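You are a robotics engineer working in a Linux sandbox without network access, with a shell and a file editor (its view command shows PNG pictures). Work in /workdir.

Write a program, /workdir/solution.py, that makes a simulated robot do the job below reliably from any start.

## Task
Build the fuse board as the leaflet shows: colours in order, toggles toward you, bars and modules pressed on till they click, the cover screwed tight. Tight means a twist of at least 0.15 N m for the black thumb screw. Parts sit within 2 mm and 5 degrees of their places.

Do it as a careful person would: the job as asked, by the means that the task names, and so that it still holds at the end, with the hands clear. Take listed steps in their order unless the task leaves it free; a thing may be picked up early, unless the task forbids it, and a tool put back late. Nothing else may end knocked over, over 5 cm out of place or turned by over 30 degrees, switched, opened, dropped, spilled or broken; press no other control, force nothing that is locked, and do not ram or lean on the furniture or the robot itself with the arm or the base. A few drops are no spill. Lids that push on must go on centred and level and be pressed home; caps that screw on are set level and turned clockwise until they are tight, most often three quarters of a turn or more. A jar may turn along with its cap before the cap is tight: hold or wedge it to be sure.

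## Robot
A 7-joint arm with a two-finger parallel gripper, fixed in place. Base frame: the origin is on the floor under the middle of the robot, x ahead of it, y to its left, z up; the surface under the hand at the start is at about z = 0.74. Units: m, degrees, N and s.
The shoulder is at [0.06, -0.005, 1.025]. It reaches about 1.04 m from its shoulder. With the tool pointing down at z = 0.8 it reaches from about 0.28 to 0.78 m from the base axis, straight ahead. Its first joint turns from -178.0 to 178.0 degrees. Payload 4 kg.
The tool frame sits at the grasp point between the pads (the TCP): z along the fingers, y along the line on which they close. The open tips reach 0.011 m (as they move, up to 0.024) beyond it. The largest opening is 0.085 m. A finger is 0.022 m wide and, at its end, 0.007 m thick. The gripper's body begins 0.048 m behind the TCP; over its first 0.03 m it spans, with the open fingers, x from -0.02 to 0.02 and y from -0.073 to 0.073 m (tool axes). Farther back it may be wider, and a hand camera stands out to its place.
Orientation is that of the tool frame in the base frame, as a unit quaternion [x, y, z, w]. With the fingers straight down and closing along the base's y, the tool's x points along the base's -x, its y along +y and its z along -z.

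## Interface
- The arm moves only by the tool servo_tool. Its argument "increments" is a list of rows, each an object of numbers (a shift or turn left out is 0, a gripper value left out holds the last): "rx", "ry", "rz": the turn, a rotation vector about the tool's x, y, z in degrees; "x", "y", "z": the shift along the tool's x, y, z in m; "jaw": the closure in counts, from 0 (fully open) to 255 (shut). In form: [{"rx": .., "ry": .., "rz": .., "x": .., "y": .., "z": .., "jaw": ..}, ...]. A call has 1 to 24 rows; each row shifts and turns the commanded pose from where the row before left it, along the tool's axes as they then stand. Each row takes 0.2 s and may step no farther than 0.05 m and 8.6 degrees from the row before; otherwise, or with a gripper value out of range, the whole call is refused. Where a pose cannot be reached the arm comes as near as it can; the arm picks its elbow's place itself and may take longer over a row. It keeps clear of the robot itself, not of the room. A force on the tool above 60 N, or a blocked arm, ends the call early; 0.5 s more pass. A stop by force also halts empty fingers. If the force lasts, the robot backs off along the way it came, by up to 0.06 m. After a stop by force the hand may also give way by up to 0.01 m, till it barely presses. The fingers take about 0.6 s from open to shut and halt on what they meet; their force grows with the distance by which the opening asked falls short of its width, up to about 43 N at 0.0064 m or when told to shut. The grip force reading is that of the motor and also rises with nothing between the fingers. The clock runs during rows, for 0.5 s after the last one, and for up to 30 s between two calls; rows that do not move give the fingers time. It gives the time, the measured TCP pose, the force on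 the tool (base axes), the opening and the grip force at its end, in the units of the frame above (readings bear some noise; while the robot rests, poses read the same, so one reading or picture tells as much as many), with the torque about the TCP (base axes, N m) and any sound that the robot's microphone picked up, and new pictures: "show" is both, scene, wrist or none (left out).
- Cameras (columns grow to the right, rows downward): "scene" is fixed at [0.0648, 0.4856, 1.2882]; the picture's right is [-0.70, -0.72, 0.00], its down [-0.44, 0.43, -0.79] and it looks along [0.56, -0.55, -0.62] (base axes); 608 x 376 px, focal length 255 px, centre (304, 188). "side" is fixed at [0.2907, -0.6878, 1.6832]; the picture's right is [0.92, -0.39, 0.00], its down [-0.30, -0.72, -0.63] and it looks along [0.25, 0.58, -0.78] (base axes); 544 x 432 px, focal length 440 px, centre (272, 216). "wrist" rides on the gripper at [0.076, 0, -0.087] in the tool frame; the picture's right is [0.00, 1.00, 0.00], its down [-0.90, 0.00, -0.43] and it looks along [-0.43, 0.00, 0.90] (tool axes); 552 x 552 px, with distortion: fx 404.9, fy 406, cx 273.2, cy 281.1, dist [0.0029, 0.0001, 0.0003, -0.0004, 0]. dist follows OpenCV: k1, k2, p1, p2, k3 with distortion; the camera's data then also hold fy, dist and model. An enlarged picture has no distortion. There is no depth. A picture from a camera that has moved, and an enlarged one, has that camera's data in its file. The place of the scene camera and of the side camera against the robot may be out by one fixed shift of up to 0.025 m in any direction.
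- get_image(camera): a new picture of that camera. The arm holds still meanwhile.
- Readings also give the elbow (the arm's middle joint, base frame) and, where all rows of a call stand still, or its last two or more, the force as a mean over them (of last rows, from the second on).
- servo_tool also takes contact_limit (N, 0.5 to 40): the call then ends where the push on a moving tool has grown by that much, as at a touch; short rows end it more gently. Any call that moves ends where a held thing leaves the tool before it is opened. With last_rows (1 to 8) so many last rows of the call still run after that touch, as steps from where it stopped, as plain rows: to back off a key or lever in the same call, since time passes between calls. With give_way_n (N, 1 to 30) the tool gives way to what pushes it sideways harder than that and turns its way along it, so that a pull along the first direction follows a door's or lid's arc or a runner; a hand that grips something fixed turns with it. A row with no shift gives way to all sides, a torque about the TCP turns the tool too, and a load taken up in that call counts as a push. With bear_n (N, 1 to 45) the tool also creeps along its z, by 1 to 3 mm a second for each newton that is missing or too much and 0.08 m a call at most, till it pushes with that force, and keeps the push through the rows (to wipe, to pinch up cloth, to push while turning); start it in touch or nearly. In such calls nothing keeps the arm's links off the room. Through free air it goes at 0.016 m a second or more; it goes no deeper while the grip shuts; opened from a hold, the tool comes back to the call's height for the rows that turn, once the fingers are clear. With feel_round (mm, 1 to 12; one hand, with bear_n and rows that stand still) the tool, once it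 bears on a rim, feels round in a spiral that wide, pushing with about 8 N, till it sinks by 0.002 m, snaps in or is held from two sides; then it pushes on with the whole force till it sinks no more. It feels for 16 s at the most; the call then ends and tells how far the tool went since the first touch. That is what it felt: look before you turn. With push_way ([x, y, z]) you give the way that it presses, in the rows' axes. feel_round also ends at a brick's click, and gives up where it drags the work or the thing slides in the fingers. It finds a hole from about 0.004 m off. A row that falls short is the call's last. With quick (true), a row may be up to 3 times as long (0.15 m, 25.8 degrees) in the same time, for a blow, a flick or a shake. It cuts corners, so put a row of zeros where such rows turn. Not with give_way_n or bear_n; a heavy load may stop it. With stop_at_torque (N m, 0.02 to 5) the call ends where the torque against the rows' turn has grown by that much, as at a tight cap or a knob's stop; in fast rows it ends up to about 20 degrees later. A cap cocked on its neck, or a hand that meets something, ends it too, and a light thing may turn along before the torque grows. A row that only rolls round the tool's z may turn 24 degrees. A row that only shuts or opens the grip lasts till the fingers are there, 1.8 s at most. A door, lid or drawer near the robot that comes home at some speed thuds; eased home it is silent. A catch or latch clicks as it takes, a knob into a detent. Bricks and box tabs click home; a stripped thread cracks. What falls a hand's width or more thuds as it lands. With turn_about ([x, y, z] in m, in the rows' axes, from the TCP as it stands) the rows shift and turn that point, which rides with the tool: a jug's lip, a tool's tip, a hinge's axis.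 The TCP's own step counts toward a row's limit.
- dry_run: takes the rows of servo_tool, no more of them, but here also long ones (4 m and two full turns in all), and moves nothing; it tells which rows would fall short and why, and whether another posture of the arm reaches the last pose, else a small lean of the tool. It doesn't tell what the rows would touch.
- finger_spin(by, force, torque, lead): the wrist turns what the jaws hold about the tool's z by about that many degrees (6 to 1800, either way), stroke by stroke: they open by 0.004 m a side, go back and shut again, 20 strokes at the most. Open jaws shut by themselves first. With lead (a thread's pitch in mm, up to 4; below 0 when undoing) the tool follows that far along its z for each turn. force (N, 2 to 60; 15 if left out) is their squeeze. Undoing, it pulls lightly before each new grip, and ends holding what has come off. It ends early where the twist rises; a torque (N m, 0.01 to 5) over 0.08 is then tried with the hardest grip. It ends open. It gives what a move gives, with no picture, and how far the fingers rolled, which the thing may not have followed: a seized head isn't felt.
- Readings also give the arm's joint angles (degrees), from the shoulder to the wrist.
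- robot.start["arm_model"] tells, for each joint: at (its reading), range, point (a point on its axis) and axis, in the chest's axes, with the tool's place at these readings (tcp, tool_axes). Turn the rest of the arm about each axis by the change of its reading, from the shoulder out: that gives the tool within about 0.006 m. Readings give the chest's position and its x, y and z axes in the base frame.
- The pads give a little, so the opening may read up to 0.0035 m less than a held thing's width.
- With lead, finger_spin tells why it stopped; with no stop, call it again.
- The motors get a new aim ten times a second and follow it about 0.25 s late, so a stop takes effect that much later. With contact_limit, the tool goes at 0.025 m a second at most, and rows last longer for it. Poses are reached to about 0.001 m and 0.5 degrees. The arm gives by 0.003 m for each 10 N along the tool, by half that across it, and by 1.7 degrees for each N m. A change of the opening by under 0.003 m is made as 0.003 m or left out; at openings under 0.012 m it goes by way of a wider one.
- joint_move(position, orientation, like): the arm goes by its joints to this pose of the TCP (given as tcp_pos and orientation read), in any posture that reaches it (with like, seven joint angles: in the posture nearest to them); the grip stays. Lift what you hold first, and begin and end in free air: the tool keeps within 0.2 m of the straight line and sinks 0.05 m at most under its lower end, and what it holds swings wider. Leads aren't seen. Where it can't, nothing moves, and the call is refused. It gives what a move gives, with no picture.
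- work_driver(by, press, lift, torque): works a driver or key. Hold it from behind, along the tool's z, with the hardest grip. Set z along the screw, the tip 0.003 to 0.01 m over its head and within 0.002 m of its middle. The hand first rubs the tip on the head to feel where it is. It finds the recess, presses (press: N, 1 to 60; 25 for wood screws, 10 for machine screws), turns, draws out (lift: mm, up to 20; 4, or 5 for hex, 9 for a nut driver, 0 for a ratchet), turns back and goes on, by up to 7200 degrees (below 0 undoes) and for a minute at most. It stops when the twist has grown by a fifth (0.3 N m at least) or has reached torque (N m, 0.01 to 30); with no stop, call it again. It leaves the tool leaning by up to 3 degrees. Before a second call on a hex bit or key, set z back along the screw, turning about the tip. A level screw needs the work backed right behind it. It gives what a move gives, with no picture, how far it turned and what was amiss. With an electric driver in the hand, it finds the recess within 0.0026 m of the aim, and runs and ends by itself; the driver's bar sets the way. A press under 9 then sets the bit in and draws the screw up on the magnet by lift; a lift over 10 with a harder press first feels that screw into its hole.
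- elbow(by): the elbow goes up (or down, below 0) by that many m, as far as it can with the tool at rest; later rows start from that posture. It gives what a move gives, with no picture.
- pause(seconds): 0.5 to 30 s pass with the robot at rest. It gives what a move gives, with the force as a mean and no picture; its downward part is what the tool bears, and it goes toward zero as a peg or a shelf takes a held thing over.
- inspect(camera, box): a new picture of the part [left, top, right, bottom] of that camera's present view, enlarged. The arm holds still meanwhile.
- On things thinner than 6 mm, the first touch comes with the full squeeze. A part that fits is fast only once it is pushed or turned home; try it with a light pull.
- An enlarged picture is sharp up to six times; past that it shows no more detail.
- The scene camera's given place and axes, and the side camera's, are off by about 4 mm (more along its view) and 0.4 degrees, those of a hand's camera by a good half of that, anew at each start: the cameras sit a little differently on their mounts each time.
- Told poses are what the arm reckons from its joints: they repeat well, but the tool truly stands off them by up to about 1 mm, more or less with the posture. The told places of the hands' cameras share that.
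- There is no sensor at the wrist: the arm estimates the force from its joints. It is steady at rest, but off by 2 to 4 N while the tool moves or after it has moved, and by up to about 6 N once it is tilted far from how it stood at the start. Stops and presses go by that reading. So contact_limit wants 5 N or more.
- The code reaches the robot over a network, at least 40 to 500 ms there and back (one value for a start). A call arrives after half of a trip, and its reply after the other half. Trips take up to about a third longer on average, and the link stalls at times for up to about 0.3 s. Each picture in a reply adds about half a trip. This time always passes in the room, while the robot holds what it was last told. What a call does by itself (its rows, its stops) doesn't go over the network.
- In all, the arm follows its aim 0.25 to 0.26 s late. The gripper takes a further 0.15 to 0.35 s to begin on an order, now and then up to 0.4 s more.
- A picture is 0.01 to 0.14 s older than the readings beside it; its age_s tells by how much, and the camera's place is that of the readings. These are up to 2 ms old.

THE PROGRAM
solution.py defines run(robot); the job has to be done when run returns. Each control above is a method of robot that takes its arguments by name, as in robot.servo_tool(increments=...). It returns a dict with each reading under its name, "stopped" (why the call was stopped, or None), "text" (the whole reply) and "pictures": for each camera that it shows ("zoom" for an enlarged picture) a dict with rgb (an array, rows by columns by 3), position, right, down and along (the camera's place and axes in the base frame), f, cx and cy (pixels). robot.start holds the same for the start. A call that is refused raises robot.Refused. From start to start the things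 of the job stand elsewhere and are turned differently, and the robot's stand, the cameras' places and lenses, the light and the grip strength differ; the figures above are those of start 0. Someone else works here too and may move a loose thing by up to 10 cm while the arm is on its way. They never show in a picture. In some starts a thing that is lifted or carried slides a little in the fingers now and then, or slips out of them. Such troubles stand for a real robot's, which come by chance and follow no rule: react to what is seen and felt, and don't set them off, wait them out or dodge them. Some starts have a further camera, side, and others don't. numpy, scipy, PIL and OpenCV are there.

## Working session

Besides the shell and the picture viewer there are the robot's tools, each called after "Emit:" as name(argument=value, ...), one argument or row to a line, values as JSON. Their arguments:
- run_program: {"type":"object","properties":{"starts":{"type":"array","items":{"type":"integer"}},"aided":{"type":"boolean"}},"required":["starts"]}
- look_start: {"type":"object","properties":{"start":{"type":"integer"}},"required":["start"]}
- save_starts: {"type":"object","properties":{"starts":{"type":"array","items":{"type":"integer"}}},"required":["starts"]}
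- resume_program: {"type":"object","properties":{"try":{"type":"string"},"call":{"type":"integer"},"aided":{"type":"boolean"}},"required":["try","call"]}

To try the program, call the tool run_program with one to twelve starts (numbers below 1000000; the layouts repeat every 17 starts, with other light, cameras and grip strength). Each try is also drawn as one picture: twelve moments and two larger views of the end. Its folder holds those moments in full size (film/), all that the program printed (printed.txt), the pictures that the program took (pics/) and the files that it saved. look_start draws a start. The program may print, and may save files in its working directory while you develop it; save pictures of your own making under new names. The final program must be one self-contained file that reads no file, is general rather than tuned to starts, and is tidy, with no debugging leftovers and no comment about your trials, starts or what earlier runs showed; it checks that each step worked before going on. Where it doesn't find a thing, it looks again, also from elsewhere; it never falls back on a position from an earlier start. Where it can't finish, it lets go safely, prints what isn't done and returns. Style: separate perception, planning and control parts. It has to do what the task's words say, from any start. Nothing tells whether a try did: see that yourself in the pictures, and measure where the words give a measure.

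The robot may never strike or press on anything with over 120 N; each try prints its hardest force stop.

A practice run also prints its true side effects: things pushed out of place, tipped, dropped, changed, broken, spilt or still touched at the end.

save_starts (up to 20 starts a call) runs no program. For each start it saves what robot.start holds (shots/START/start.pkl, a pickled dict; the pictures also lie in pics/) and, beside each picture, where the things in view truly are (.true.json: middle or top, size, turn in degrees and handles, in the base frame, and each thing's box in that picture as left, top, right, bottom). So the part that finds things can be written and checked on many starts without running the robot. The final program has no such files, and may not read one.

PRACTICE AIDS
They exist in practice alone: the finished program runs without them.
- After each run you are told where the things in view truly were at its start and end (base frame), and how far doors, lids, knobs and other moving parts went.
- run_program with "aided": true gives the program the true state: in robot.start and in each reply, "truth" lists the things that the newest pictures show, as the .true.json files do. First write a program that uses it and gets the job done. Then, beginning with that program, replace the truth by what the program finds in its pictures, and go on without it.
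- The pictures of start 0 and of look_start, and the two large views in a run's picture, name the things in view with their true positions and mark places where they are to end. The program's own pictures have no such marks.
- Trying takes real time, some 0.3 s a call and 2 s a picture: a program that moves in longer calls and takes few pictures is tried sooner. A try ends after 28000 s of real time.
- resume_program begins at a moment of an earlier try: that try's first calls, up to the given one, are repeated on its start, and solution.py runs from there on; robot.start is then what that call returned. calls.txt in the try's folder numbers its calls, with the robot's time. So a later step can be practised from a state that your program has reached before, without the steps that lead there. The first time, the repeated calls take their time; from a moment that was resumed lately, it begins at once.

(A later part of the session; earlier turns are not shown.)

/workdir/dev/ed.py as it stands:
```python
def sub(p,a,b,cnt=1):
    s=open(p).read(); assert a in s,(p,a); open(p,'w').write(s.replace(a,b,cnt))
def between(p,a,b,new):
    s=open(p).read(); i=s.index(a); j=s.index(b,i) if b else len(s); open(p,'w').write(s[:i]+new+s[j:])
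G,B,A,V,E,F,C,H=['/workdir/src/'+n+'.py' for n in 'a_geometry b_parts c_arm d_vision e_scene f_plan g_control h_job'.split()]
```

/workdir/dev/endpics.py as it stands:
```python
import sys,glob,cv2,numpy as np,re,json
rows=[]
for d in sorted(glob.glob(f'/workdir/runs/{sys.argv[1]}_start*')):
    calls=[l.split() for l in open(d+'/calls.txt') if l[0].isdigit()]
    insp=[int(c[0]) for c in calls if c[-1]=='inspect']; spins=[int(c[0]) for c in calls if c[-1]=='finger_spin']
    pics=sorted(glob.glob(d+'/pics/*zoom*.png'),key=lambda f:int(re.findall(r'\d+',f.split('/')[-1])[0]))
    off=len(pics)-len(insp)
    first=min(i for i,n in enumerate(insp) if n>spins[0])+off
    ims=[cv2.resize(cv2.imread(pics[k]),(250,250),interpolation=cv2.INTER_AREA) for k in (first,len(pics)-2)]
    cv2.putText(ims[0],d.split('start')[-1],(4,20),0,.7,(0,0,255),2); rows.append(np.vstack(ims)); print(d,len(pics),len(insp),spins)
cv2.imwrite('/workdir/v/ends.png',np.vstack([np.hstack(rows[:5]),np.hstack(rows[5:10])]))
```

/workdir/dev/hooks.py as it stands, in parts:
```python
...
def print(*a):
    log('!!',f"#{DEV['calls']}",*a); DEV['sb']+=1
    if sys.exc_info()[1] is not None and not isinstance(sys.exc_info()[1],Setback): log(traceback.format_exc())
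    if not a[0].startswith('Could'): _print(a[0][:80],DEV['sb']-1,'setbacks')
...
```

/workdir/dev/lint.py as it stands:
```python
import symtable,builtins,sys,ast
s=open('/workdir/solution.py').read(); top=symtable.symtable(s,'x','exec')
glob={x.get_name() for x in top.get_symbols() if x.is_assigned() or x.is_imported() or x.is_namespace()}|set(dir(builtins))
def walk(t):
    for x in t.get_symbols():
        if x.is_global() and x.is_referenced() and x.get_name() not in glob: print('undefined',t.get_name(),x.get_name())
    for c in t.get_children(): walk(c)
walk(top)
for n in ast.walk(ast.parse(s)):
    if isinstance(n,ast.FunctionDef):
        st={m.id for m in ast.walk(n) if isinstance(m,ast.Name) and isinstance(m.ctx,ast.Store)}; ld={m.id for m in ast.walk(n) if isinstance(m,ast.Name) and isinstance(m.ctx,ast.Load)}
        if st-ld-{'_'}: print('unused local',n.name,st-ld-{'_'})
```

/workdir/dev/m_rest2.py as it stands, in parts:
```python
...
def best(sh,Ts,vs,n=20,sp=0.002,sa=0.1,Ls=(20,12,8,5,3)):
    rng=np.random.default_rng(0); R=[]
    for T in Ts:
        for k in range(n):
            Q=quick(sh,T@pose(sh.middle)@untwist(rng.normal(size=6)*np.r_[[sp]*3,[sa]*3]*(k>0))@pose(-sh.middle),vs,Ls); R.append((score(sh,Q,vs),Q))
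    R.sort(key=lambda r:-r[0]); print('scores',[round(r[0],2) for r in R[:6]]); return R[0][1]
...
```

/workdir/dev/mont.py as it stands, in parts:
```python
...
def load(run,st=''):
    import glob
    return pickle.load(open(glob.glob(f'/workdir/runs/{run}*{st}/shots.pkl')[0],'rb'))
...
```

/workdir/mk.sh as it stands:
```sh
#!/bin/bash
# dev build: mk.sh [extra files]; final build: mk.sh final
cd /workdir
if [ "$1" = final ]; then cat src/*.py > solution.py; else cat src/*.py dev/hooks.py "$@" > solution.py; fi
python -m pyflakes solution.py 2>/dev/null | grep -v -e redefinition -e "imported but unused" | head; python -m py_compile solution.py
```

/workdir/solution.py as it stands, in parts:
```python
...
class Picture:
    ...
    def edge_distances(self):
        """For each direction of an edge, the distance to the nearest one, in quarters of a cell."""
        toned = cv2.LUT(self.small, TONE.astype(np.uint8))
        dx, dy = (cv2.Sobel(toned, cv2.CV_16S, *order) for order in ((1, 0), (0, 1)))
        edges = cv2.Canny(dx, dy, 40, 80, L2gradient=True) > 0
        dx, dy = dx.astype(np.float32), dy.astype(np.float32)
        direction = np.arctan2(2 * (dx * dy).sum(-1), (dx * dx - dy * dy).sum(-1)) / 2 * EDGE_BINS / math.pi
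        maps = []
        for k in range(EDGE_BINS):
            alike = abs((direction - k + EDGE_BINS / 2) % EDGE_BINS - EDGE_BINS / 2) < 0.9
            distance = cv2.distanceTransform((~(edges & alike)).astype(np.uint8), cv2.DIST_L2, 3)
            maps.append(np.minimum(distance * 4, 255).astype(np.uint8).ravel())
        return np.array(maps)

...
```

View /workdir/v/ends.png

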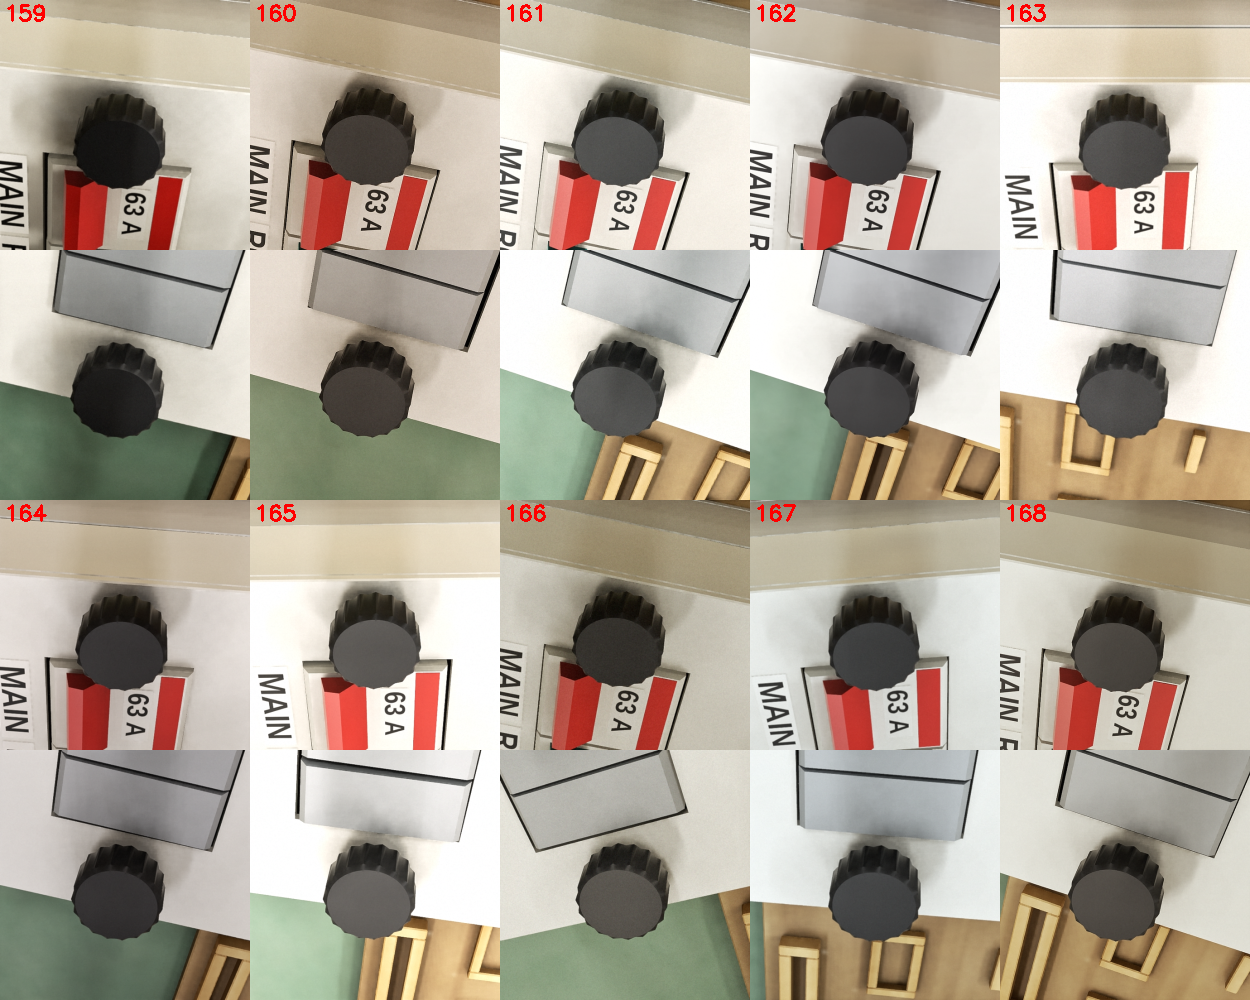

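```bash
cd /workdir; cat runs/032_start159/pics/880_zoom.json | head -c 600; echo; cat > dev/inpics.py <<'EOF'
import sys,glob,cv2,numpy as np,re,json
rows=[]
for d in sorted(glob.glob(f'/workdir/runs/{sys.argv[1]}_start*')):
    pics=sorted(glob.glob(d+'/pics/*zoom*.png'),key=lambda f:int(re.findall(r'\d+',f.split('/')[-1])[0]))
    J=[json.load(open(f[:-3]+'json')) for f in pics]
    def hit(j,z):
        W,H=552,552; r=np.array(j['along'])+np.array(j['right'])*(W/2-j['cx'])/j['f']+np.array(j['down'])*(H/2-j['cy'])/j['f']
        p=np.array(j['position']); return (p+r*(z-p[2])/r[2])[:2]
    end=hit(J[-2],.84)
    cover=[k for k,j in enumerate(J) if k>len(J)*.6 and hit(j,.78)[1]<end[1]-.11 and hit(j,.78)[0]>.58]
    k=cover[0]
    for c in cover:
        if c>len(J)-45: k=c; break
    ims=[cv2.resize(cv2.imread(pics[q]),(250,250),interpolation=cv2.INTER_AREA) for q in (k-1,k)]
    cv2.putText(ims[0],d.split('start')[-1],(4,20),0,.7,(0,0,255),2); rows.append(np.vstack(ims)); print(d,len(pics),cover)
cv2.imwrite('/workdir/v/ins.png',np.vstack([np.hstack(rows[:5]),np.hstack(rows[5:10])]))
EOF
python dev/inpics.py 032
```

```text
{"position": [0.4786, -0.2659, 0.9929], "right": [-1.0, -0.0062, 0.0009], "down": [-0.0053, 0.9142, 0.4053], "along": [-0.0033, 0.4052, -0.9142], "f": 787.5, "cx": 285.8, "cy": 268.4, "age_s": 0.034}
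/workdir/runs/032_start159 214 [166, 167, 168, 169, 197]
/workdir/runs/032_start160 212 [181, 182, 183, 184]
/workdir/runs/032_start161 186 [156, 157, 158, 159]
/workdir/runs/032_start162 243 [213, 214, 215, 216]
/workdir/runs/032_start163 248 [218, 219, 220, 221]
/workdir/runs/032_start164 223 [194, 195, 196, 197]
/workdir/runs/032_start165 208 [179, 180, 181, 182]
/workdir/runs/032_start166 211 [182, 183, 184, 185]
/workdir/runs/032_start167 191 [162, 163, 164, 165]
/workdir/runs/032_start168 221 [192, 193, 194, 195]
```

View /workdir/v/ins.png

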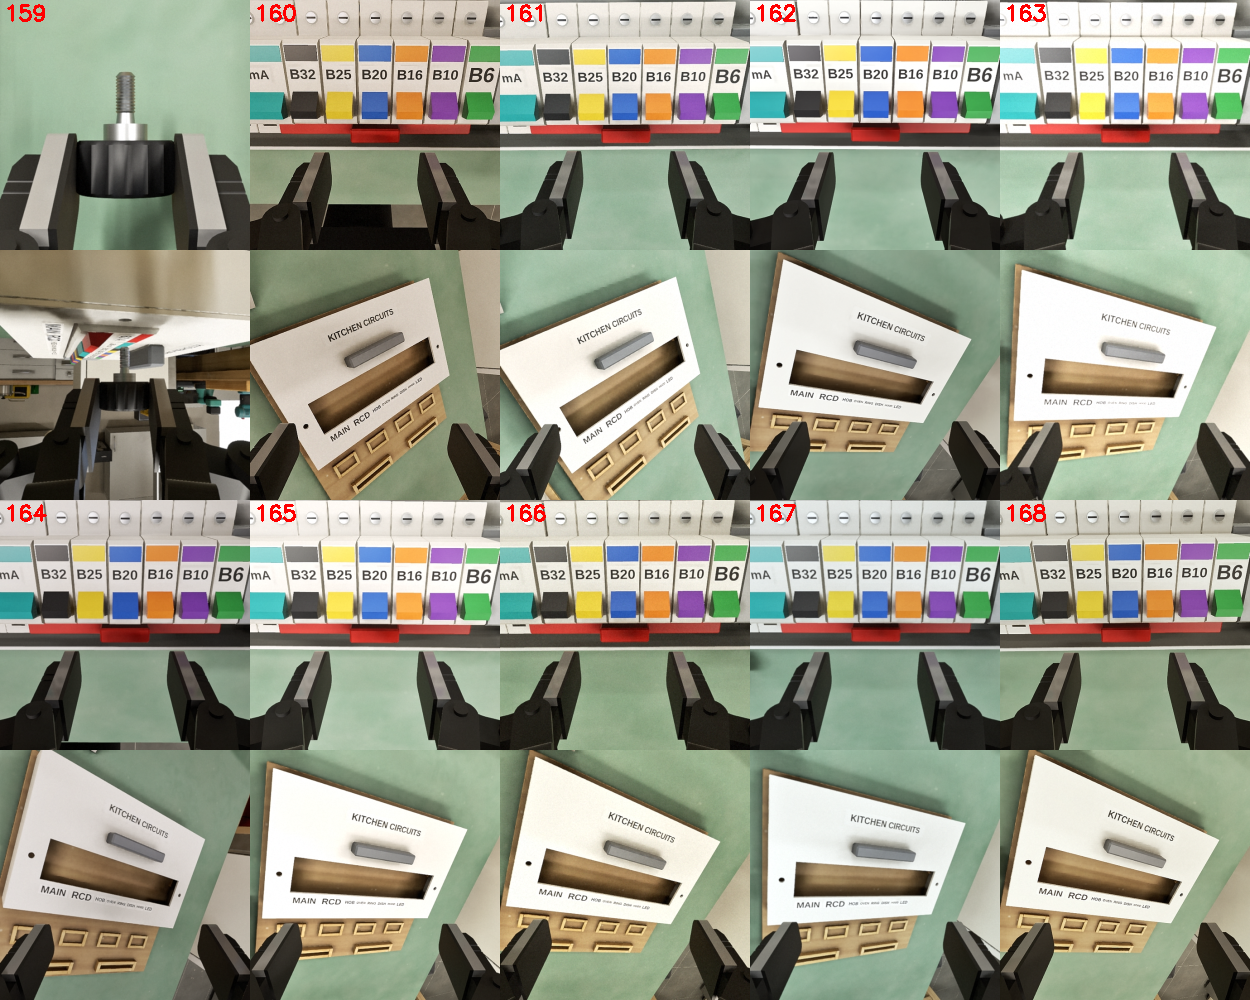

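```bash
cd /workdir; cat > dev/inpics.py <<'EOF'
import sys,glob,cv2,numpy as np,re,json
rows=[]
for d in sorted(glob.glob(f'/workdir/runs/{sys.argv[1]}_start*')):
    pics=sorted(glob.glob(d+'/pics/*zoom*.png'),key=lambda f:int(re.findall(r'\d+',f.split('/')[-1])[0]))
    J=[json.load(open(f[:-3]+'json')) for f in pics]
    def hit(j,z):
        r=np.array(j['along'])+np.array(j['right'])*(276-j['cx'])/j['f']+np.array(j['down'])*(276-j['cy'])/j['f']
        p=np.array(j['position']); return (p+r*(z-p[2])/r[2])[:2]
    end=(hit(J[-2],.835)+hit(J[-1],.835))/2
    cover=[k for k,j in enumerate(J) if k>len(J)*.6 and hit(j,.78)[1]<end[1]-.11 and hit(j,.78)[0]>.58]
    k=[c for c in cover if c+1 in cover and c+2 in cover and c-1 not in cover][-1]
    sel=[k-1]; mid=end+(0.022,0.119)
    for side in (1,-1):
        P=np.r_[mid+(.049,.056*side),.79]; best=[]
        for q,j in enumerate(J[:int(len(J)*.6)]):
            v=P-j['position']; z=v@j['along']; u=np.array([v@j['right'],v@j['down']])/z*j['f']+(j['cx'],j['cy'])
            if q>20 and 0<z<.22 and abs(u-276).max()<110: best.append(q)
        run=[q for q in best if q-best[0]<8]; sel.append((run or [0])[-1]) if best else sel.append(0)
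    ims=[cv2.resize(cv2.imread(pics[q]),(230,200),interpolation=cv2.INTER_AREA) for q in sel]
    cv2.putText(ims[0],d.split('start')[-1],(4,20),0,.7,(0,0,255),2); rows.append(np.vstack(ims)); print(d,sel)
cv2.imwrite('/workdir/v/ins.png',np.vstack([np.hstack(rows[:5]),np.hstack(rows[5:10])]))
EOF
python dev/inpics.py 032
python - <<'EOF'
exec(open('/workdir/dev/ed.py').read())
sub(V,"np.minimum(distance * 4, 255).astype(np.uint8).ravel()","(4 * np.minimum(distance, 255 / 4)).astype(np.uint8).ravel()")
EOF
./mk.sh final; python dev/lint.py; diff /tmp/solution_032.py solution.py
```

```text
/workdir/runs/032_start159 [165, 34, 40]
/workdir/runs/032_start160 [180, 27, 49]
/workdir/runs/032_start161 [155, 29, 35]
/workdir/runs/032_start162 [212, 0, 0]
/workdir/runs/032_start163 [217, 59, 76]
/workdir/runs/032_start164 [193, 32, 39]
/workdir/runs/032_start165 [178, 29, 52]
/workdir/runs/032_start166 [181, 47, 0]
/workdir/runs/032_start167 [161, 22, 33]
/workdir/runs/032_start168 [191, 0, 33]
849c849
<             maps.append(np.minimum(distance * 4, 255).astype(np.uint8).ravel())
---
>             maps.append((4 * np.minimum(distance, 255 / 4)).astype(np.uint8).ravel())
```

View /workdir/v/ins.png

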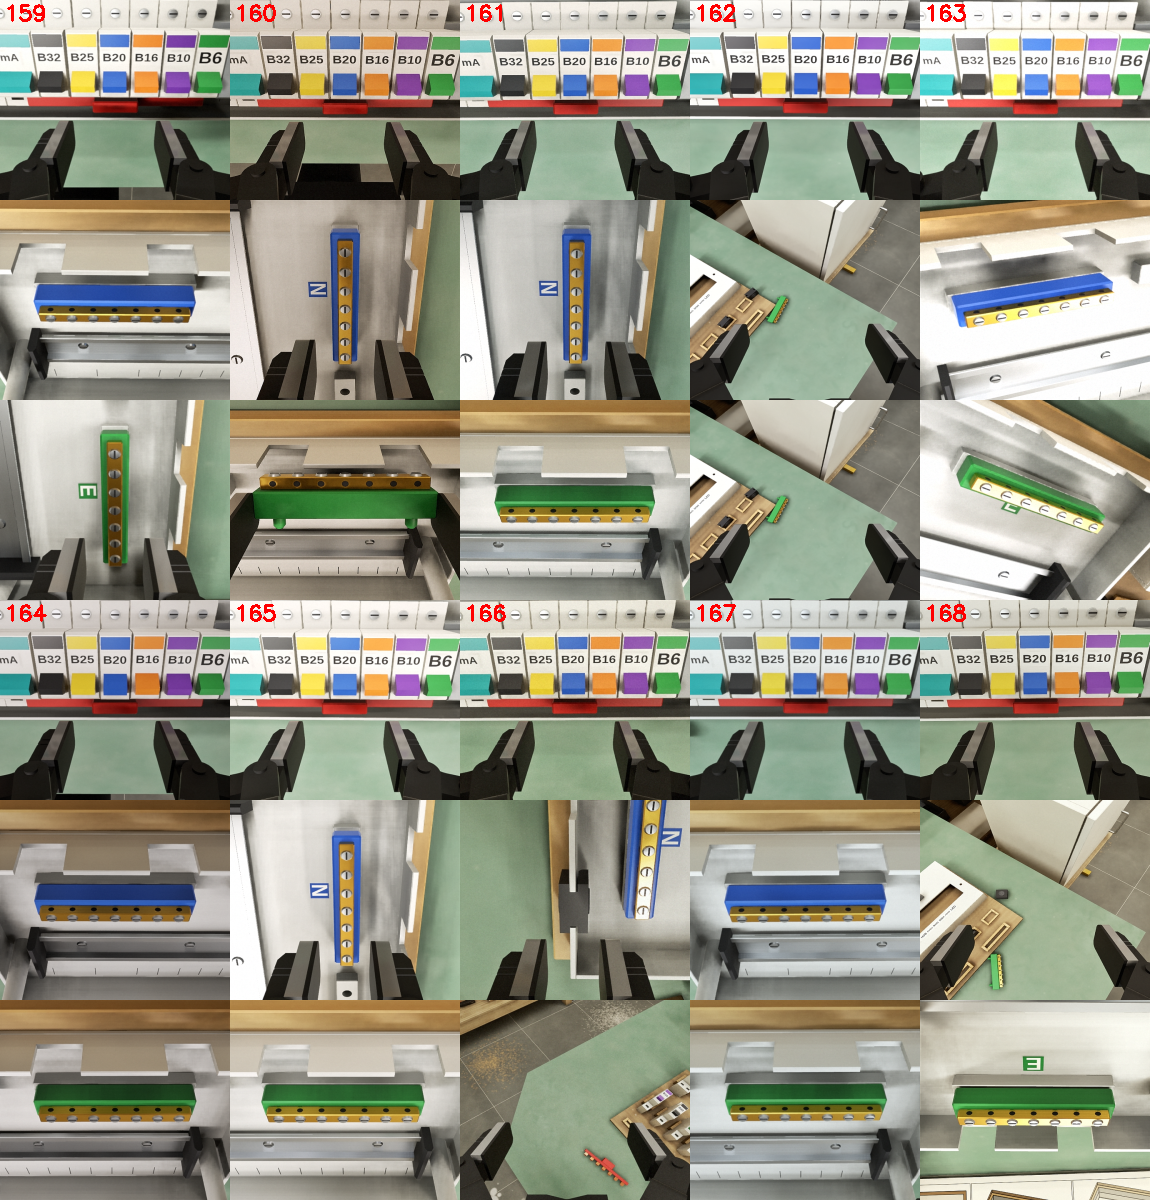

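Emit:
run_program(
  starts=[169,170,171,172,173,174,175,176,177,178],
)

```text
start 169: the program ran to its end; ended at 1866 s after 1081 calls; force stops 0; side effects: none; picture: runs/033_start169/film.png
truly, at the start (base frame, m): fuse board case middle [0.586, -0.028, 0.784], turned 179.0 degrees; black cable entry middle [0.561, -0.252, 0.762], turned -160.0 degrees; black cable entry middle [0.604, -0.351, 0.762], turned -90.0 degrees; black cable entry middle [0.604, -0.415, 0.762], turned -90.0 degrees; black cable entry middle [0.604, -0.479, 0.762], turned -90.0 degrees; white fuse board cover middle [0.734, -0.383, 0.776], turned -90.0 degrees; red isolator module middle [0.774, 0.346, 0.789], turned -91.0 degrees; teal leakage module middle [0.772, 0.272, 0.789], turned -91.0 degrees; black breaker module middle [0.659, 0.314, 0.789], turned -91.0 degrees; yellow breaker module middle [0.656, 0.173, 0.789], turned -91.0 degrees; blue breaker module middle [0.657, 0.22, 0.789], turned -91.0 degrees; orange breaker module middle [0.654, 0.126, 0.789], turned -91.0 degrees; purple breaker module middle [0.661, 0.361, 0.789], turned -91.0 degrees; green breaker module middle [0.658, 0.267, 0.789], turned -91.0 degrees; grey blank module middle [0.738, 0.214, 0.784], turned 170.0 degrees; grey blank module middle [0.817, 0.204, 0.758], turned 1.0 degrees
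truly, at the end (base frame, m): fuse board case middle [0.52, -0.08, 0.784], turned -90.0 degrees; black cable entry middle [0.603, 0.01, 0.781], turned -90.0 degrees; black cable entry middle [0.603, -0.17, 0.781], turned -90.0 degrees; black cable entry middle [0.602, -0.11, 0.781], turned 90.0 degrees; black cable entry middle [0.602, -0.05, 0.781], turned 90.0 degrees; white fuse board cover middle [0.52, -0.079, 0.821], turned -90.0 degrees; red isolator module middle [0.498, 0.01, 0.803], turned -90.0 degrees; teal leakage module middle [0.498, -0.026, 0.803], turned -90.0 degrees; black breaker module middle [0.498, -0.053, 0.803], turned -90.0 degrees; yellow breaker module middle [0.498, -0.071, 0.804], turned -90.0 degrees; blue breaker module middle [0.498, -0.089, 0.804], turned -90.0 degrees; orange breaker module middle [0.498, -0.107, 0.804], turned -90.0 degrees; purple breaker module middle [0.498, -0.125, 0.804], turned -90.0 degrees; green breaker module middle [0.498, -0.143, 0.804], turned -90.0 degrees; grey blank module middle [0.498, -0.161, 0.799], turned -90.0 degrees; grey blank module middle [0.498, -0.179, 0.8], turned 90.0 degrees
Could not fit the red isolator yet: it slipped out of the fingers.
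Could not fit the blue breaker yet: it slipped out of the fingers.
Could not fit the green breaker yet: it slid in the fingers.
Could not fit the blank yet: it slid in the fingers.
The fuse board is built.

start 170: the program ran to its end; ended at 2401 s after 1215 calls; force stops 0; side effects: none; picture: runs/033_start170/film.png
truly, at the start (base frame, m): fuse board case middle [0.655, -0.07, 0.784], turned -90.0 degrees; black cable entry middle [0.567, -0.246, 0.762], turned -175.0 degrees; black cable entry middle [0.608, -0.347, 0.762], turned -93.0 degrees; black cable entry middle [0.604, -0.411, 0.762], turned -93.0 degrees; black cable entry middle [0.601, -0.475, 0.762], turned -93.0 degrees; white fuse board cover middle [0.736, -0.386, 0.776], turned -93.0 degrees; red isolator module middle [0.768, 0.348, 0.789], turned -90.0 degrees; teal leakage module middle [0.768, 0.274, 0.789], turned -90.0 degrees; black breaker module middle [0.654, 0.313, 0.789], turned -90.0 degrees; yellow breaker module middle [0.654, 0.172, 0.789], turned -90.0 degrees; blue breaker module middle [0.654, 0.219, 0.789], turned -90.0 degrees; orange breaker module middle [0.654, 0.125, 0.789], turned -90.0 degrees; purple breaker module middle [0.654, 0.36, 0.789], turned -90.0 degrees; green breaker module middle [0.654, 0.266, 0.789], turned -90.0 degrees; grey blank module middle [0.819, 0.189, 0.758], turned 9.0 degrees; grey blank module middle [0.768, 0.15, 0.785], turned -90.0 degrees
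truly, at the end (base frame, m): fuse board case middle [0.451, -0.071, 0.784], turned -90.0 degrees; black cable entry middle [0.534, 0.019, 0.781], turned 90.0 degrees; black cable entry middle [0.534, -0.161, 0.781], turned -90.0 degrees; black cable entry middle [0.534, -0.101, 0.781], turned 90.0 degrees; black cable entry middle [0.533, -0.041, 0.781], turned -90.0 degrees; white fuse board cover middle [0.451, -0.072, 0.821], turned -90.0 degrees; red isolator module middle [0.429, 0.018, 0.804], turned -90.0 degrees; teal leakage module middle [0.429, -0.018, 0.803], turned -90.0 degrees; black breaker module middle [0.429, -0.044, 0.803], turned -90.0 degrees; yellow breaker module middle [0.429, -0.062, 0.804], turned -90.0 degrees; blue breaker module middle [0.429, -0.08, 0.804], turned -90.0 degrees; orange breaker module middle [0.429, -0.098, 0.804], turned -90.0 degrees; purple breaker module middle [0.429, -0.116, 0.804], turned -90.0 degrees; green breaker module middle [0.429, -0.134, 0.804], turned -90.0 degrees; grey blank module middle [0.429, -0.17, 0.8], turned -90.0 degrees; grey blank module middle [0.429, -0.152, 0.799], turned -90.0 degrees
Could not fit the cable entry yet: it slipped out of the fingers.
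Could not fit the cable entry yet: it slipped out of the fingers.
Could not fit the red isolator yet: it slid in the fingers.
Could not fit the blank yet: it slipped out of the fingers.
Could not fit the thumb screw yet: it is not where it was.
The fuse board is built.

start 171: the program ran to its end; ended at 1942 s after 1073 calls; force stops 0; side effects: none; picture: runs/033_start171/film.png
truly, at the start (base frame, m): fuse board case middle [0.673, -0.137, 0.784], turned -8.0 degrees; black cable entry middle [0.604, -0.337, 0.762], turned -90.0 degrees; black cable entry middle [0.604, -0.401, 0.762], turned -90.0 degrees; black cable entry middle [0.604, -0.465, 0.762], turned -90.0 degrees; black cable entry middle [0.497, -0.291, 0.753], turned -83.0 degrees; white fuse board cover middle [0.734, -0.433, 0.776], turned -90.0 degrees; red isolator module middle [0.763, 0.28, 0.789], turned -94.0 degrees; teal leakage module middle [0.757, 0.207, 0.789], turned -94.0 degrees; black breaker module middle [0.646, 0.254, 0.789], turned -94.0 degrees; yellow breaker module middle [0.635, 0.114, 0.789], turned -94.0 degrees; blue breaker module middle [0.639, 0.161, 0.789], turned -94.0 degrees; orange breaker module middle [0.632, 0.067, 0.789], turned -94.0 degrees; purple breaker module middle [0.65, 0.301, 0.789], turned -94.0 degrees; green breaker module middle [0.643, 0.208, 0.789], turned -94.0 degrees; grey blank module middle [0.752, 0.139, 0.785], turned -94.0 degrees; grey blank module middle [0.778, 0.038, 0.758], turned -52.0 degrees
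truly, at the end (base frame, m): fuse board case middle [0.52, -0.131, 0.784], turned -91.0 degrees; black cable entry middle [0.602, -0.222, 0.781], turned 90.0 degrees; black cable entry middle [0.602, -0.161, 0.781], turned 90.0 degrees; black cable entry middle [0.603, -0.102, 0.781], turned 89.0 degrees; black cable entry middle [0.603, -0.041, 0.781], turned 90.0 degrees; white fuse board cover middle [0.52, -0.13, 0.821], turned -91.0 degrees; red isolator module middle [0.499, -0.04, 0.804], turned -91.0 degrees; teal leakage module middle [0.498, -0.076, 0.803], turned -90.0 degrees; black breaker module middle [0.498, -0.103, 0.804], turned -91.0 degrees; yellow breaker module middle [0.498, -0.121, 0.804], turned -91.0 degrees; blue breaker module middle [0.498, -0.139, 0.804], turned -91.0 degrees; orange breaker module middle [0.498, -0.157, 0.804], turned -91.0 degrees; purple breaker module middle [0.498, -0.175, 0.804], turned -91.0 degrees; green breaker module middle [0.498, -0.193, 0.804], turned -91.0 degrees; grey blank module middle [0.497, -0.211, 0.8], turned -90.0 degrees; grey blank module middle [0.497, -0.23, 0.8], turned 90.0 degrees
The fuse board is built.

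start 172: the program ran to its end; ended at 2606 s after 1247 calls; force stops 0; side effects: none; picture: runs/033_start172/film.png
truly, at the start (base frame, m): fuse board case middle [0.561, -0.016, 0.784], turned -4.0 degrees; black cable entry middle [0.554, -0.237, 0.762], turned -90.0 degrees; black cable entry middle [0.554, -0.301, 0.762], turned -90.0 degrees; black cable entry middle [0.52, -0.177, 0.753], turned 21.0 degrees; black cable entry middle [0.492, -0.492, 0.753], turned 132.0 degrees; white fuse board cover middle [0.684, -0.333, 0.776], turned -90.0 degrees; red isolator module middle [0.784, 0.43, 0.764], turned 0.0 degrees; teal leakage module middle [0.718, 0.324, 0.789], turned -90.0 degrees; black breaker module middle [0.604, 0.363, 0.789], turned -90.0 degrees; yellow breaker module middle [0.604, 0.222, 0.789], turned -90.0 degrees; blue breaker module middle [0.604, 0.269, 0.789], turned -90.0 degrees; orange breaker module middle [0.604, 0.175, 0.789], turned -90.0 degrees; purple breaker module middle [0.604, 0.41, 0.789], turned -90.0 degrees; green breaker module middle [0.604, 0.316, 0.789], turned -90.0 degrees; grey blank module middle [0.718, 0.256, 0.785], turned -90.0 degrees; grey blank module middle [0.767, 0.151, 0.758], turned -48.0 degrees
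truly, at the end (base frame, m): fuse board case middle [0.568, -0.009, 0.784], turned -90.0 degrees; black cable entry middle [0.651, -0.099, 0.781], turned -90.0 degrees; black cable entry middle [0.651, -0.039, 0.781], turned 90.0 degrees; black cable entry middle [0.651, 0.021, 0.781], turned 90.0 degrees; black cable entry middle [0.652, 0.081, 0.781], turned 90.0 degrees; white fuse board cover middle [0.568, -0.009, 0.821], turned -90.0 degrees; red isolator module middle [0.547, 0.081, 0.803], turned -90.0 degrees; teal leakage module middle [0.547, 0.046, 0.804], turned -90.0 degrees; black breaker module middle [0.547, 0.018, 0.804], turned -90.0 degrees; yellow breaker module middle [0.546, 0.0, 0.804], turned -90.0 degrees; blue breaker module middle [0.547, -0.018, 0.804], turned -90.0 degrees; orange breaker module middle [0.547, -0.036, 0.804], turned -90.0 degrees; purple breaker module middle [0.547, -0.054, 0.804], turned -90.0 degrees; green breaker module middle [0.546, -0.072, 0.804], turned -90.0 degrees; grey blank module middle [0.546, -0.091, 0.8], turned -90.0 degrees; grey blank module middle [0.546, -0.108, 0.799], turned -90.0 degrees
Could not fit the red isolator yet: it slipped out of the fingers.
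Could not fit the teal leakage module yet: it slipped out of the fingers.
Could not fit the teal leakage module yet: something is in the way.
Could not fit the black breaker yet: it does not sit in the fingers as it should.
Could not fit the black breaker yet: it slid in the fingers.
Could not fit the blank yet: it has been moved.
The fuse board is built.

start 173: the program ran to its end; ended at 2465 s after 1098 calls; force stops 0; side effects: none; picture: runs/033_start173/film.png
truly, at the start (base frame, m): fuse board case middle [0.594, -0.134, 0.784], turned -10.0 degrees; black cable entry middle [0.498, -0.28, 0.753], turned -8.0 degrees; black cable entry middle [0.554, -0.401, 0.762], turned -90.0 degrees; black cable entry middle [0.554, -0.465, 0.762], turned -90.0 degrees; black cable entry middle [0.554, -0.529, 0.762], turned -90.0 degrees; white fuse board cover middle [0.684, -0.433, 0.776], turned -90.0 degrees; red isolator module middle [0.718, 0.298, 0.789], turned -90.0 degrees; teal leakage module middle [0.718, 0.224, 0.789], turned -90.0 degrees; black breaker module middle [0.604, 0.263, 0.789], turned -90.0 degrees; yellow breaker module middle [0.604, 0.122, 0.789], turned -90.0 degrees; blue breaker module middle [0.604, 0.169, 0.789], turned -90.0 degrees; orange breaker module middle [0.604, 0.075, 0.789], turned -90.0 degrees; purple breaker module middle [0.604, 0.31, 0.789], turned -90.0 degrees; green breaker module middle [0.604, 0.216, 0.789], turned -90.0 degrees; grey blank module middle [0.76, 0.045, 0.757], turned -90.0 degrees; grey blank module middle [0.765, 0.127, 0.758], turned -3.0 degrees
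truly, at the end (base frame, m): fuse board case middle [0.541, -0.11, 0.784], turned -90.0 degrees; black cable entry middle [0.622, -0.019, 0.781], turned 90.0 degrees; black cable entry middle [0.623, -0.079, 0.781], turned 90.0 degrees; black cable entry middle [0.624, -0.199, 0.781], turned 90.0 degrees; black cable entry middle [0.624, -0.139, 0.781], turned 90.0 degrees; white fuse board cover middle [0.541, -0.109, 0.821], turned -90.0 degrees; red isolator module middle [0.518, -0.02, 0.803], turned -90.0 degrees; teal leakage module middle [0.518, -0.055, 0.804], turned -90.0 degrees; black breaker module middle [0.519, -0.083, 0.804], turned -90.0 degrees; yellow breaker module middle [0.519, -0.101, 0.804], turned -90.0 degrees; blue breaker module middle [0.519, -0.119, 0.804], turned -90.0 degrees; orange breaker module middle [0.519, -0.137, 0.804], turned -90.0 degrees; purple breaker module middle [0.519, -0.155, 0.804], turned -90.0 degrees; green breaker module middle [0.519, -0.173, 0.804], turned -90.0 degrees; grey blank module middle [0.519, -0.191, 0.8], turned -89.0 degrees; grey blank module middle [0.519, -0.209, 0.8], turned 91.0 degrees
Could not fit the teal leakage module yet: it slid in the fingers.
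Could not fit the blank yet: it slid in the fingers.
Could not fit the blank yet: it slipped out of the fingers.
Could not fit the blank yet: it slipped out of the fingers.
The fuse board is built.

start 174: the program ran to its end; ended at 2215 s after 1175 calls; force stops 0; side effects: none; picture: runs/033_start174/film.png
truly, at the start (base frame, m): fuse board case middle [0.52, -0.04, 0.784], turned -3.0 degrees; black cable entry middle [0.558, -0.292, 0.762], turned -90.0 degrees; black cable entry middle [0.584, -0.21, 0.753], turned 53.0 degrees; black cable entry middle [0.517, -0.253, 0.762], turned 72.0 degrees; black cable entry middle [0.571, -0.525, 0.762], turned 28.0 degrees; white fuse board cover middle [0.688, -0.388, 0.776], turned -90.0 degrees; red isolator module middle [0.794, 0.347, 0.763], turned 0.0 degrees; teal leakage module middle [0.718, 0.274, 0.789], turned -90.0 degrees; black breaker module middle [0.604, 0.313, 0.789], turned -90.0 degrees; yellow breaker module middle [0.604, 0.172, 0.789], turned -90.0 degrees; blue breaker module middle [0.604, 0.219, 0.789], turned -90.0 degrees; orange breaker module middle [0.604, 0.125, 0.789], turned -90.0 degrees; purple breaker module middle [0.604, 0.36, 0.789], turned -90.0 degrees; green breaker module middle [0.604, 0.266, 0.789], turned -90.0 degrees; grey blank module middle [0.767, 0.217, 0.758], turned -1.0 degrees; grey blank module middle [0.702, 0.105, 0.758], turned -93.0 degrees
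truly, at the end (base frame, m): fuse board case middle [0.509, -0.079, 0.784], turned -90.0 degrees; black cable entry middle [0.592, -0.05, 0.781], turned -90.0 degrees; black cable entry middle [0.592, -0.169, 0.781], turned 90.0 degrees; black cable entry middle [0.592, 0.011, 0.781], turned 90.0 degrees; black cable entry middle [0.592, -0.11, 0.781], turned 90.0 degrees; white fuse board cover middle [0.51, -0.079, 0.821], turned -90.0 degrees; red isolator module middle [0.487, 0.011, 0.803], turned -90.0 degrees; teal leakage module middle [0.487, -0.025, 0.804], turned -90.0 degrees; black breaker module middle [0.488, -0.052, 0.804], turned -90.0 degrees; yellow breaker module middle [0.488, -0.07, 0.804], turned -90.0 degrees; blue breaker module middle [0.488, -0.088, 0.804], turned -90.0 degrees; orange breaker module middle [0.488, -0.106, 0.804], turned -90.0 degrees; purple breaker module middle [0.488, -0.124, 0.804], turned -90.0 degrees; green breaker module middle [0.488, -0.142, 0.804], turned -90.0 degrees; grey blank module middle [0.487, -0.178, 0.799], turned 90.0 degrees; grey blank module middle [0.487, -0.16, 0.799], turned -90.0 degrees
The fuse board is built.

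start 175: the program ran to its end; ended at 1870 s after 1088 calls; force stops 0; side effects: none; picture: runs/033_start175/film.png
truly, at the start (base frame, m): fuse board case middle [0.555, 0.03, 0.784], turned -90.0 degrees; black cable entry middle [0.482, -0.131, 0.752], turned -180.0 degrees; black cable entry middle [0.504, -0.251, 0.762], turned -90.0 degrees; black cable entry middle [0.504, -0.315, 0.762], turned -90.0 degrees; black cable entry middle [0.504, -0.379, 0.762], turned -90.0 degrees; white fuse board cover middle [0.634, -0.283, 0.776], turned -90.0 degrees; red isolator module middle [0.668, 0.448, 0.789], turned -90.0 degrees; teal leakage module middle [0.668, 0.374, 0.789], turned -90.0 degrees; black breaker module middle [0.554, 0.413, 0.789], turned -90.0 degrees; yellow breaker module middle [0.554, 0.272, 0.789], turned -90.0 degrees; blue breaker module middle [0.554, 0.319, 0.789], turned -90.0 degrees; orange breaker module middle [0.554, 0.225, 0.789], turned -90.0 degrees; purple breaker module middle [0.554, 0.46, 0.789], turned -90.0 degrees; green breaker module middle [0.554, 0.366, 0.789], turned -90.0 degrees; grey blank module middle [0.715, 0.32, 0.758], turned 15.0 degrees; grey blank module middle [0.67, 0.221, 0.784], turned -97.0 degrees
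truly, at the end (base frame, m): fuse board case middle [0.555, 0.03, 0.784], turned -90.0 degrees; black cable entry middle [0.638, -0.059, 0.781], turned 90.0 degrees; black cable entry middle [0.638, 0.0, 0.781], turned 90.0 degrees; black cable entry middle [0.638, 0.061, 0.781], turned 90.0 degrees; black cable entry middle [0.638, 0.121, 0.781], turned 90.0 degrees; white fuse board cover middle [0.556, 0.031, 0.821], turned -90.0 degrees; red isolator module middle [0.533, 0.121, 0.803], turned -90.0 degrees; teal leakage module middle [0.533, 0.085, 0.804], turned -90.0 degrees; black breaker module middle [0.533, 0.058, 0.804], turned -90.0 degrees; yellow breaker module middle [0.533, 0.039, 0.804], turned -90.0 degrees; blue breaker module middle [0.533, 0.021, 0.804], turned -90.0 degrees; orange breaker module middle [0.533, 0.004, 0.804], turned -90.0 degrees; purple breaker module middle [0.533, -0.014, 0.804], turned -90.0 degrees; green breaker module middle [0.533, -0.033, 0.804], turned -90.0 degrees; grey blank module middle [0.533, -0.068, 0.799], turned 90.0 degrees; grey blank module middle [0.533, -0.05, 0.799], turned 90.0 degrees
Could not fit the green bar yet: the fingers did not get hold of it.
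The fuse board is built.

start 176: the program ran to its end; ended at 1855 s after 1072 calls; force stops 0; side effects: none; picture: runs/033_start176/film.png
truly, at the start (base frame, m): fuse board case middle [0.586, -0.113, 0.784], turned 6.0 degrees; black cable entry middle [0.601, -0.253, 0.762], turned 22.0 degrees; black cable entry middle [0.604, -0.351, 0.762], turned -90.0 degrees; black cable entry middle [0.604, -0.415, 0.762], turned -90.0 degrees; black cable entry middle [0.604, -0.479, 0.762], turned -90.0 degrees; white fuse board cover middle [0.734, -0.383, 0.776], turned -90.0 degrees; red isolator module middle [0.768, 0.348, 0.789], turned -90.0 degrees; teal leakage module middle [0.768, 0.274, 0.789], turned -90.0 degrees; black breaker module middle [0.654, 0.313, 0.789], turned -90.0 degrees; yellow breaker module middle [0.654, 0.172, 0.789], turned -90.0 degrees; blue breaker module middle [0.654, 0.219, 0.789], turned -90.0 degrees; orange breaker module middle [0.654, 0.125, 0.789], turned -90.0 degrees; purple breaker module middle [0.654, 0.36, 0.789], turned -90.0 degrees; green breaker module middle [0.654, 0.266, 0.789], turned -90.0 degrees; grey blank module middle [0.768, 0.206, 0.785], turned -90.0 degrees; grey blank module middle [0.808, 0.083, 0.755], turned -84.0 degrees
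truly, at the end (base frame, m): fuse board case middle [0.499, -0.07, 0.784], turned -90.0 degrees; black cable entry middle [0.581, 0.02, 0.781], turned -90.0 degrees; black cable entry middle [0.581, -0.16, 0.781], turned -90.0 degrees; black cable entry middle [0.581, -0.1, 0.781], turned 90.0 degrees; black cable entry middle [0.582, -0.04, 0.781], turned 90.0 degrees; white fuse board cover middle [0.499, -0.07, 0.821], turned -90.0 degrees; red isolator module middle [0.477, 0.021, 0.804], turned -90.0 degrees; teal leakage module middle [0.477, -0.015, 0.804], turned -90.0 degrees; black breaker module middle [0.477, -0.042, 0.804], turned -90.0 degrees; yellow breaker module middle [0.477, -0.061, 0.804], turned -90.0 degrees; blue breaker module middle [0.477, -0.079, 0.804], turned -90.0 degrees; orange breaker module middle [0.477, -0.097, 0.804], turned -90.0 degrees; purple breaker module middle [0.477, -0.115, 0.804], turned -90.0 degrees; green breaker module middle [0.477, -0.133, 0.804], turned -90.0 degrees; grey blank module middle [0.476, -0.151, 0.799], turned -90.0 degrees; grey blank module middle [0.476, -0.169, 0.8], turned -90.0 degrees
The fuse board is built.

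start 177: the program ran to its end; ended at 2720 s after 1244 calls; force stops 0; side effects: none; picture: runs/033_start177/film.png
truly, at the start (base frame, m): fuse board case middle [0.566, -0.025, 0.784], turned 13.0 degrees; black cable entry middle [0.583, -0.198, 0.762], turned -119.0 degrees; black cable entry middle [0.604, -0.301, 0.762], turned -90.0 degrees; black cable entry middle [0.604, -0.365, 0.762], turned -90.0 degrees; black cable entry middle [0.621, -0.465, 0.762], turned 36.0 degrees; white fuse board cover middle [0.734, -0.333, 0.776], turned -90.0 degrees; red isolator module middle [0.802, 0.429, 0.764], turned 89.0 degrees; teal leakage module middle [0.761, 0.299, 0.789], turned -91.0 degrees; black breaker module middle [0.647, 0.34, 0.789], turned -91.0 degrees; yellow breaker module middle [0.646, 0.199, 0.789], turned -91.0 degrees; blue breaker module middle [0.646, 0.246, 0.789], turned -91.0 degrees; orange breaker module middle [0.645, 0.152, 0.789], turned -91.0 degrees; purple breaker module middle [0.648, 0.387, 0.789], turned -91.0 degrees; green breaker module middle [0.647, 0.293, 0.789], turned -91.0 degrees; grey blank module middle [0.799, 0.14, 0.758], turned -38.0 degrees; grey blank module middle [0.759, 0.175, 0.785], turned -91.0 degrees
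truly, at the end (base frame, m): fuse board case middle [0.461, -0.031, 0.784], turned -90.0 degrees; black cable entry middle [0.543, 0.059, 0.781], turned 90.0 degrees; black cable entry middle [0.543, -0.001, 0.781], turned 90.0 degrees; black cable entry middle [0.543, -0.121, 0.781], turned -90.0 degrees; black cable entry middle [0.543, -0.061, 0.781], turned -90.0 degrees; white fuse board cover middle [0.461, -0.03, 0.821], turned -90.0 degrees; red isolator module middle [0.439, 0.06, 0.803], turned -90.0 degrees; teal leakage module middle [0.439, 0.024, 0.804], turned -90.0 degrees; black breaker module middle [0.439, -0.004, 0.804], turned -90.0 degrees; yellow breaker module middle [0.439, -0.022, 0.804], turned -90.0 degrees; blue breaker module middle [0.439, -0.04, 0.804], turned -90.0 degrees; orange breaker module middle [0.439, -0.057, 0.804], turned -90.0 degrees; purple breaker module middle [0.439, -0.076, 0.804], turned -90.0 degrees; green breaker module middle [0.439, -0.094, 0.804], turned -90.0 degrees; grey blank module middle [0.438, -0.129, 0.799], turned 90.0 degrees; grey blank module middle [0.439, -0.112, 0.8], turned -90.0 degrees
Could not fit the cable entry yet: it slipped out of the fingers.
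Could not fit the cable entry yet: it slipped out of the fingers.
Could not fit the red isolator yet: it slipped out of the fingers.
Could not fit the red isolator yet: it slipped out of the fingers.
Could not fit the black breaker yet: it slid in the fingers.
Could not fit the black breaker yet: it slipped out of the fingers.
Could not fit the thumb screw yet: it slipped out of the fingers.
The fuse board is built.

start 178: the program ran to its end; ended at 2021 s after 1082 calls; force stops 0; side effects: none; picture: runs/033_start178/film.png
truly, at the start (base frame, m): fuse board case middle [0.605, -0.02, 0.784], turned -90.0 degrees; black cable entry middle [0.554, -0.237, 0.762], turned -90.0 degrees; black cable entry middle [0.554, -0.301, 0.762], turned -90.0 degrees; black cable entry middle [0.554, -0.365, 0.762], turned -90.0 degrees; black cable entry middle [0.554, -0.429, 0.762], turned -90.0 degrees; white fuse board cover middle [0.684, -0.333, 0.776], turned -90.0 degrees; red isolator module middle [0.718, 0.398, 0.789], turned -90.0 degrees; teal leakage module middle [0.718, 0.324, 0.789], turned -90.0 degrees; black breaker module middle [0.604, 0.363, 0.789], turned -90.0 degrees; yellow breaker module middle [0.604, 0.222, 0.789], turned -90.0 degrees; blue breaker module middle [0.604, 0.269, 0.789], turned -90.0 degrees; orange breaker module middle [0.604, 0.175, 0.789], turned -90.0 degrees; purple breaker module middle [0.604, 0.41, 0.789], turned -90.0 degrees; green breaker module middle [0.604, 0.316, 0.789], turned -90.0 degrees; grey blank module middle [0.712, 0.148, 0.758], turned -90.0 degrees; grey blank module middle [0.768, 0.255, 0.758], turned 4.0 degrees
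truly, at the end (base frame, m): fuse board case middle [0.51, -0.02, 0.784], turned -90.0 degrees; black cable entry middle [0.592, -0.111, 0.781], turned 90.0 degrees; black cable entry middle [0.593, -0.051, 0.781], turned 89.0 degrees; black cable entry middle [0.593, 0.009, 0.781], turned 89.0 degrees; black cable entry middle [0.594, 0.07, 0.781], turned 90.0 degrees; white fuse board cover middle [0.51, -0.02, 0.821], turned -91.0 degrees; red isolator module middle [0.489, 0.071, 0.804], turned -91.0 degrees; teal leakage module middle [0.489, 0.035, 0.804], turned -90.0 degrees; black breaker module middle [0.489, 0.007, 0.804], turned -90.0 degrees; yellow breaker module middle [0.489, -0.011, 0.804], turned -90.0 degrees; blue breaker module middle [0.489, -0.029, 0.804], turned -90.0 degrees; orange breaker module middle [0.488, -0.047, 0.804], turned -90.0 degrees; purple breaker module middle [0.488, -0.065, 0.804], turned -90.0 degrees; green breaker module middle [0.488, -0.083, 0.803], turned -90.0 degrees; grey blank module middle [0.488, -0.101, 0.799], turned 90.0 degrees; grey blank module middle [0.487, -0.118, 0.799], turned 90.0 degrees
Could not fit the thumb screw yet: it is not where it was.
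The fuse board is built.
```

```bash
cd /workdir; python dev/endpics.py 033 | cut -c15-; cat > dev/inpics.py <<'EOF'
import sys,glob,cv2,numpy as np,re,json
rows=[]
for d in sorted(glob.glob('/workdir/runs/033_start*'))+[f'/workdir/runs/032_start{n}' for n in (160,162,166,168)]:
    pics=sorted(glob.glob(d+'/pics/*zoom*.png'),key=lambda f:int(re.findall(r'\d+',f.split('/')[-1])[0]))
    S=[]
    for f in pics:
        h,s,v=cv2.split(cv2.cvtColor(cv2.resize(cv2.imread(f),(138,138),interpolation=cv2.INTER_AREA),cv2.COLOR_BGR2HSV)); m=lambda a,b,q=140:((h>=a)&(h<=b)&(s>q)&(v>50)).mean()
        S.append((m(104,120),m(55,75),m(15,28,170),m(0,4)+m(176,180),m(130,150,110),m(85,95)))
    S=np.array(S); n=len(S)
    comb=[k for k in range(int(n*.6),n) if S[k,3]>.012 and S[k,4]>.006 and S[k,0]>.006 and S[k,5]>.006 and S[k,1]>.004 and json.load(open(pics[k][:-3]+'json'))['along'][2]<-.8]
    first_mod=next(k for k in range(24,n) if S[k,3]>.02 and S[k,2]<.02 and k>45)
    sel=[]
    for c in (0,1):
        ok=[k for k in range(18,min(first_mod,int(n*.5))) if S[k,c]>.028 and S[k,2]>.004 and S[k,4]<.001]; sel.append(ok[-1] if ok else 0)
    J=[json.load(open(f[:-3]+'json')) for f in pics]
    def hit(j,z):
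        r=np.array(j['along'])+np.array(j['right'])*(276-j['cx'])/j['f']+np.array(j['down'])*(276-j['cy'])/j['f']
        p=np.array(j['position']); return (p+r*(z-p[2])/r[2])[:2]
    end=(hit(J[-2],.835)+hit(J[-1],.835))/2
    cover=[k for k,j in enumerate(J) if k>n*.6 and hit(j,.78)[1]<end[1]-.11 and hit(j,.78)[0]>.58]
    k=[c for c in cover if c+1 in cover and c+2 in cover and c-1 not in cover][-1]
    ims=[cv2.resize(cv2.imread(pics[q]),(180,180),interpolation=cv2.INTER_AREA) for q in [k-1]+sel]
    cv2.putText(ims[0],d.split('start')[-1],(4,20),0,.7,(0,0,255),2); rows.append(np.vstack(ims)); print(d[-8:],k-1,sel,end=' | ')
cv2.imwrite('/workdir/v/ins.png',np.vstack([np.hstack(rows[:7]),np.hstack(rows[7:14])]))
EOF
python dev/inpics.py; cmp solution.py runs/033_start169/solution.py && echo same file
```

```text
033_start169 215 215 [1016, 1075]
033_start170 242 242 [1135, 1209]
033_start171 210 210 [1003, 1067]
033_start172 248 248 [1157, 1241]
033_start173 220 220 [1028, 1092]
033_start174 230 230 [1110, 1169]
033_start175 213 213 [1007, 1082]
033_start176 207 207 [992, 1066]
033_start177 265 265 [1169, 1238]
033_start178 217 217 [1002, 1076]
start169 183 [27, 42] | start170 198 [46, 36] | start171 174 [28, 42] | start172 216 [29, 46] | start173 190 [64, 42] | start174 200 [49, 70] | start175 183 [26, 44] | start176 175 [34, 44] | start177 227 [24, 44] | start178 165 [49, 35] | start160 180 [27, 56] | start162 212 [34, 44] | start166 181 [27, 40] | start168 191 [25, 33] | same file
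```

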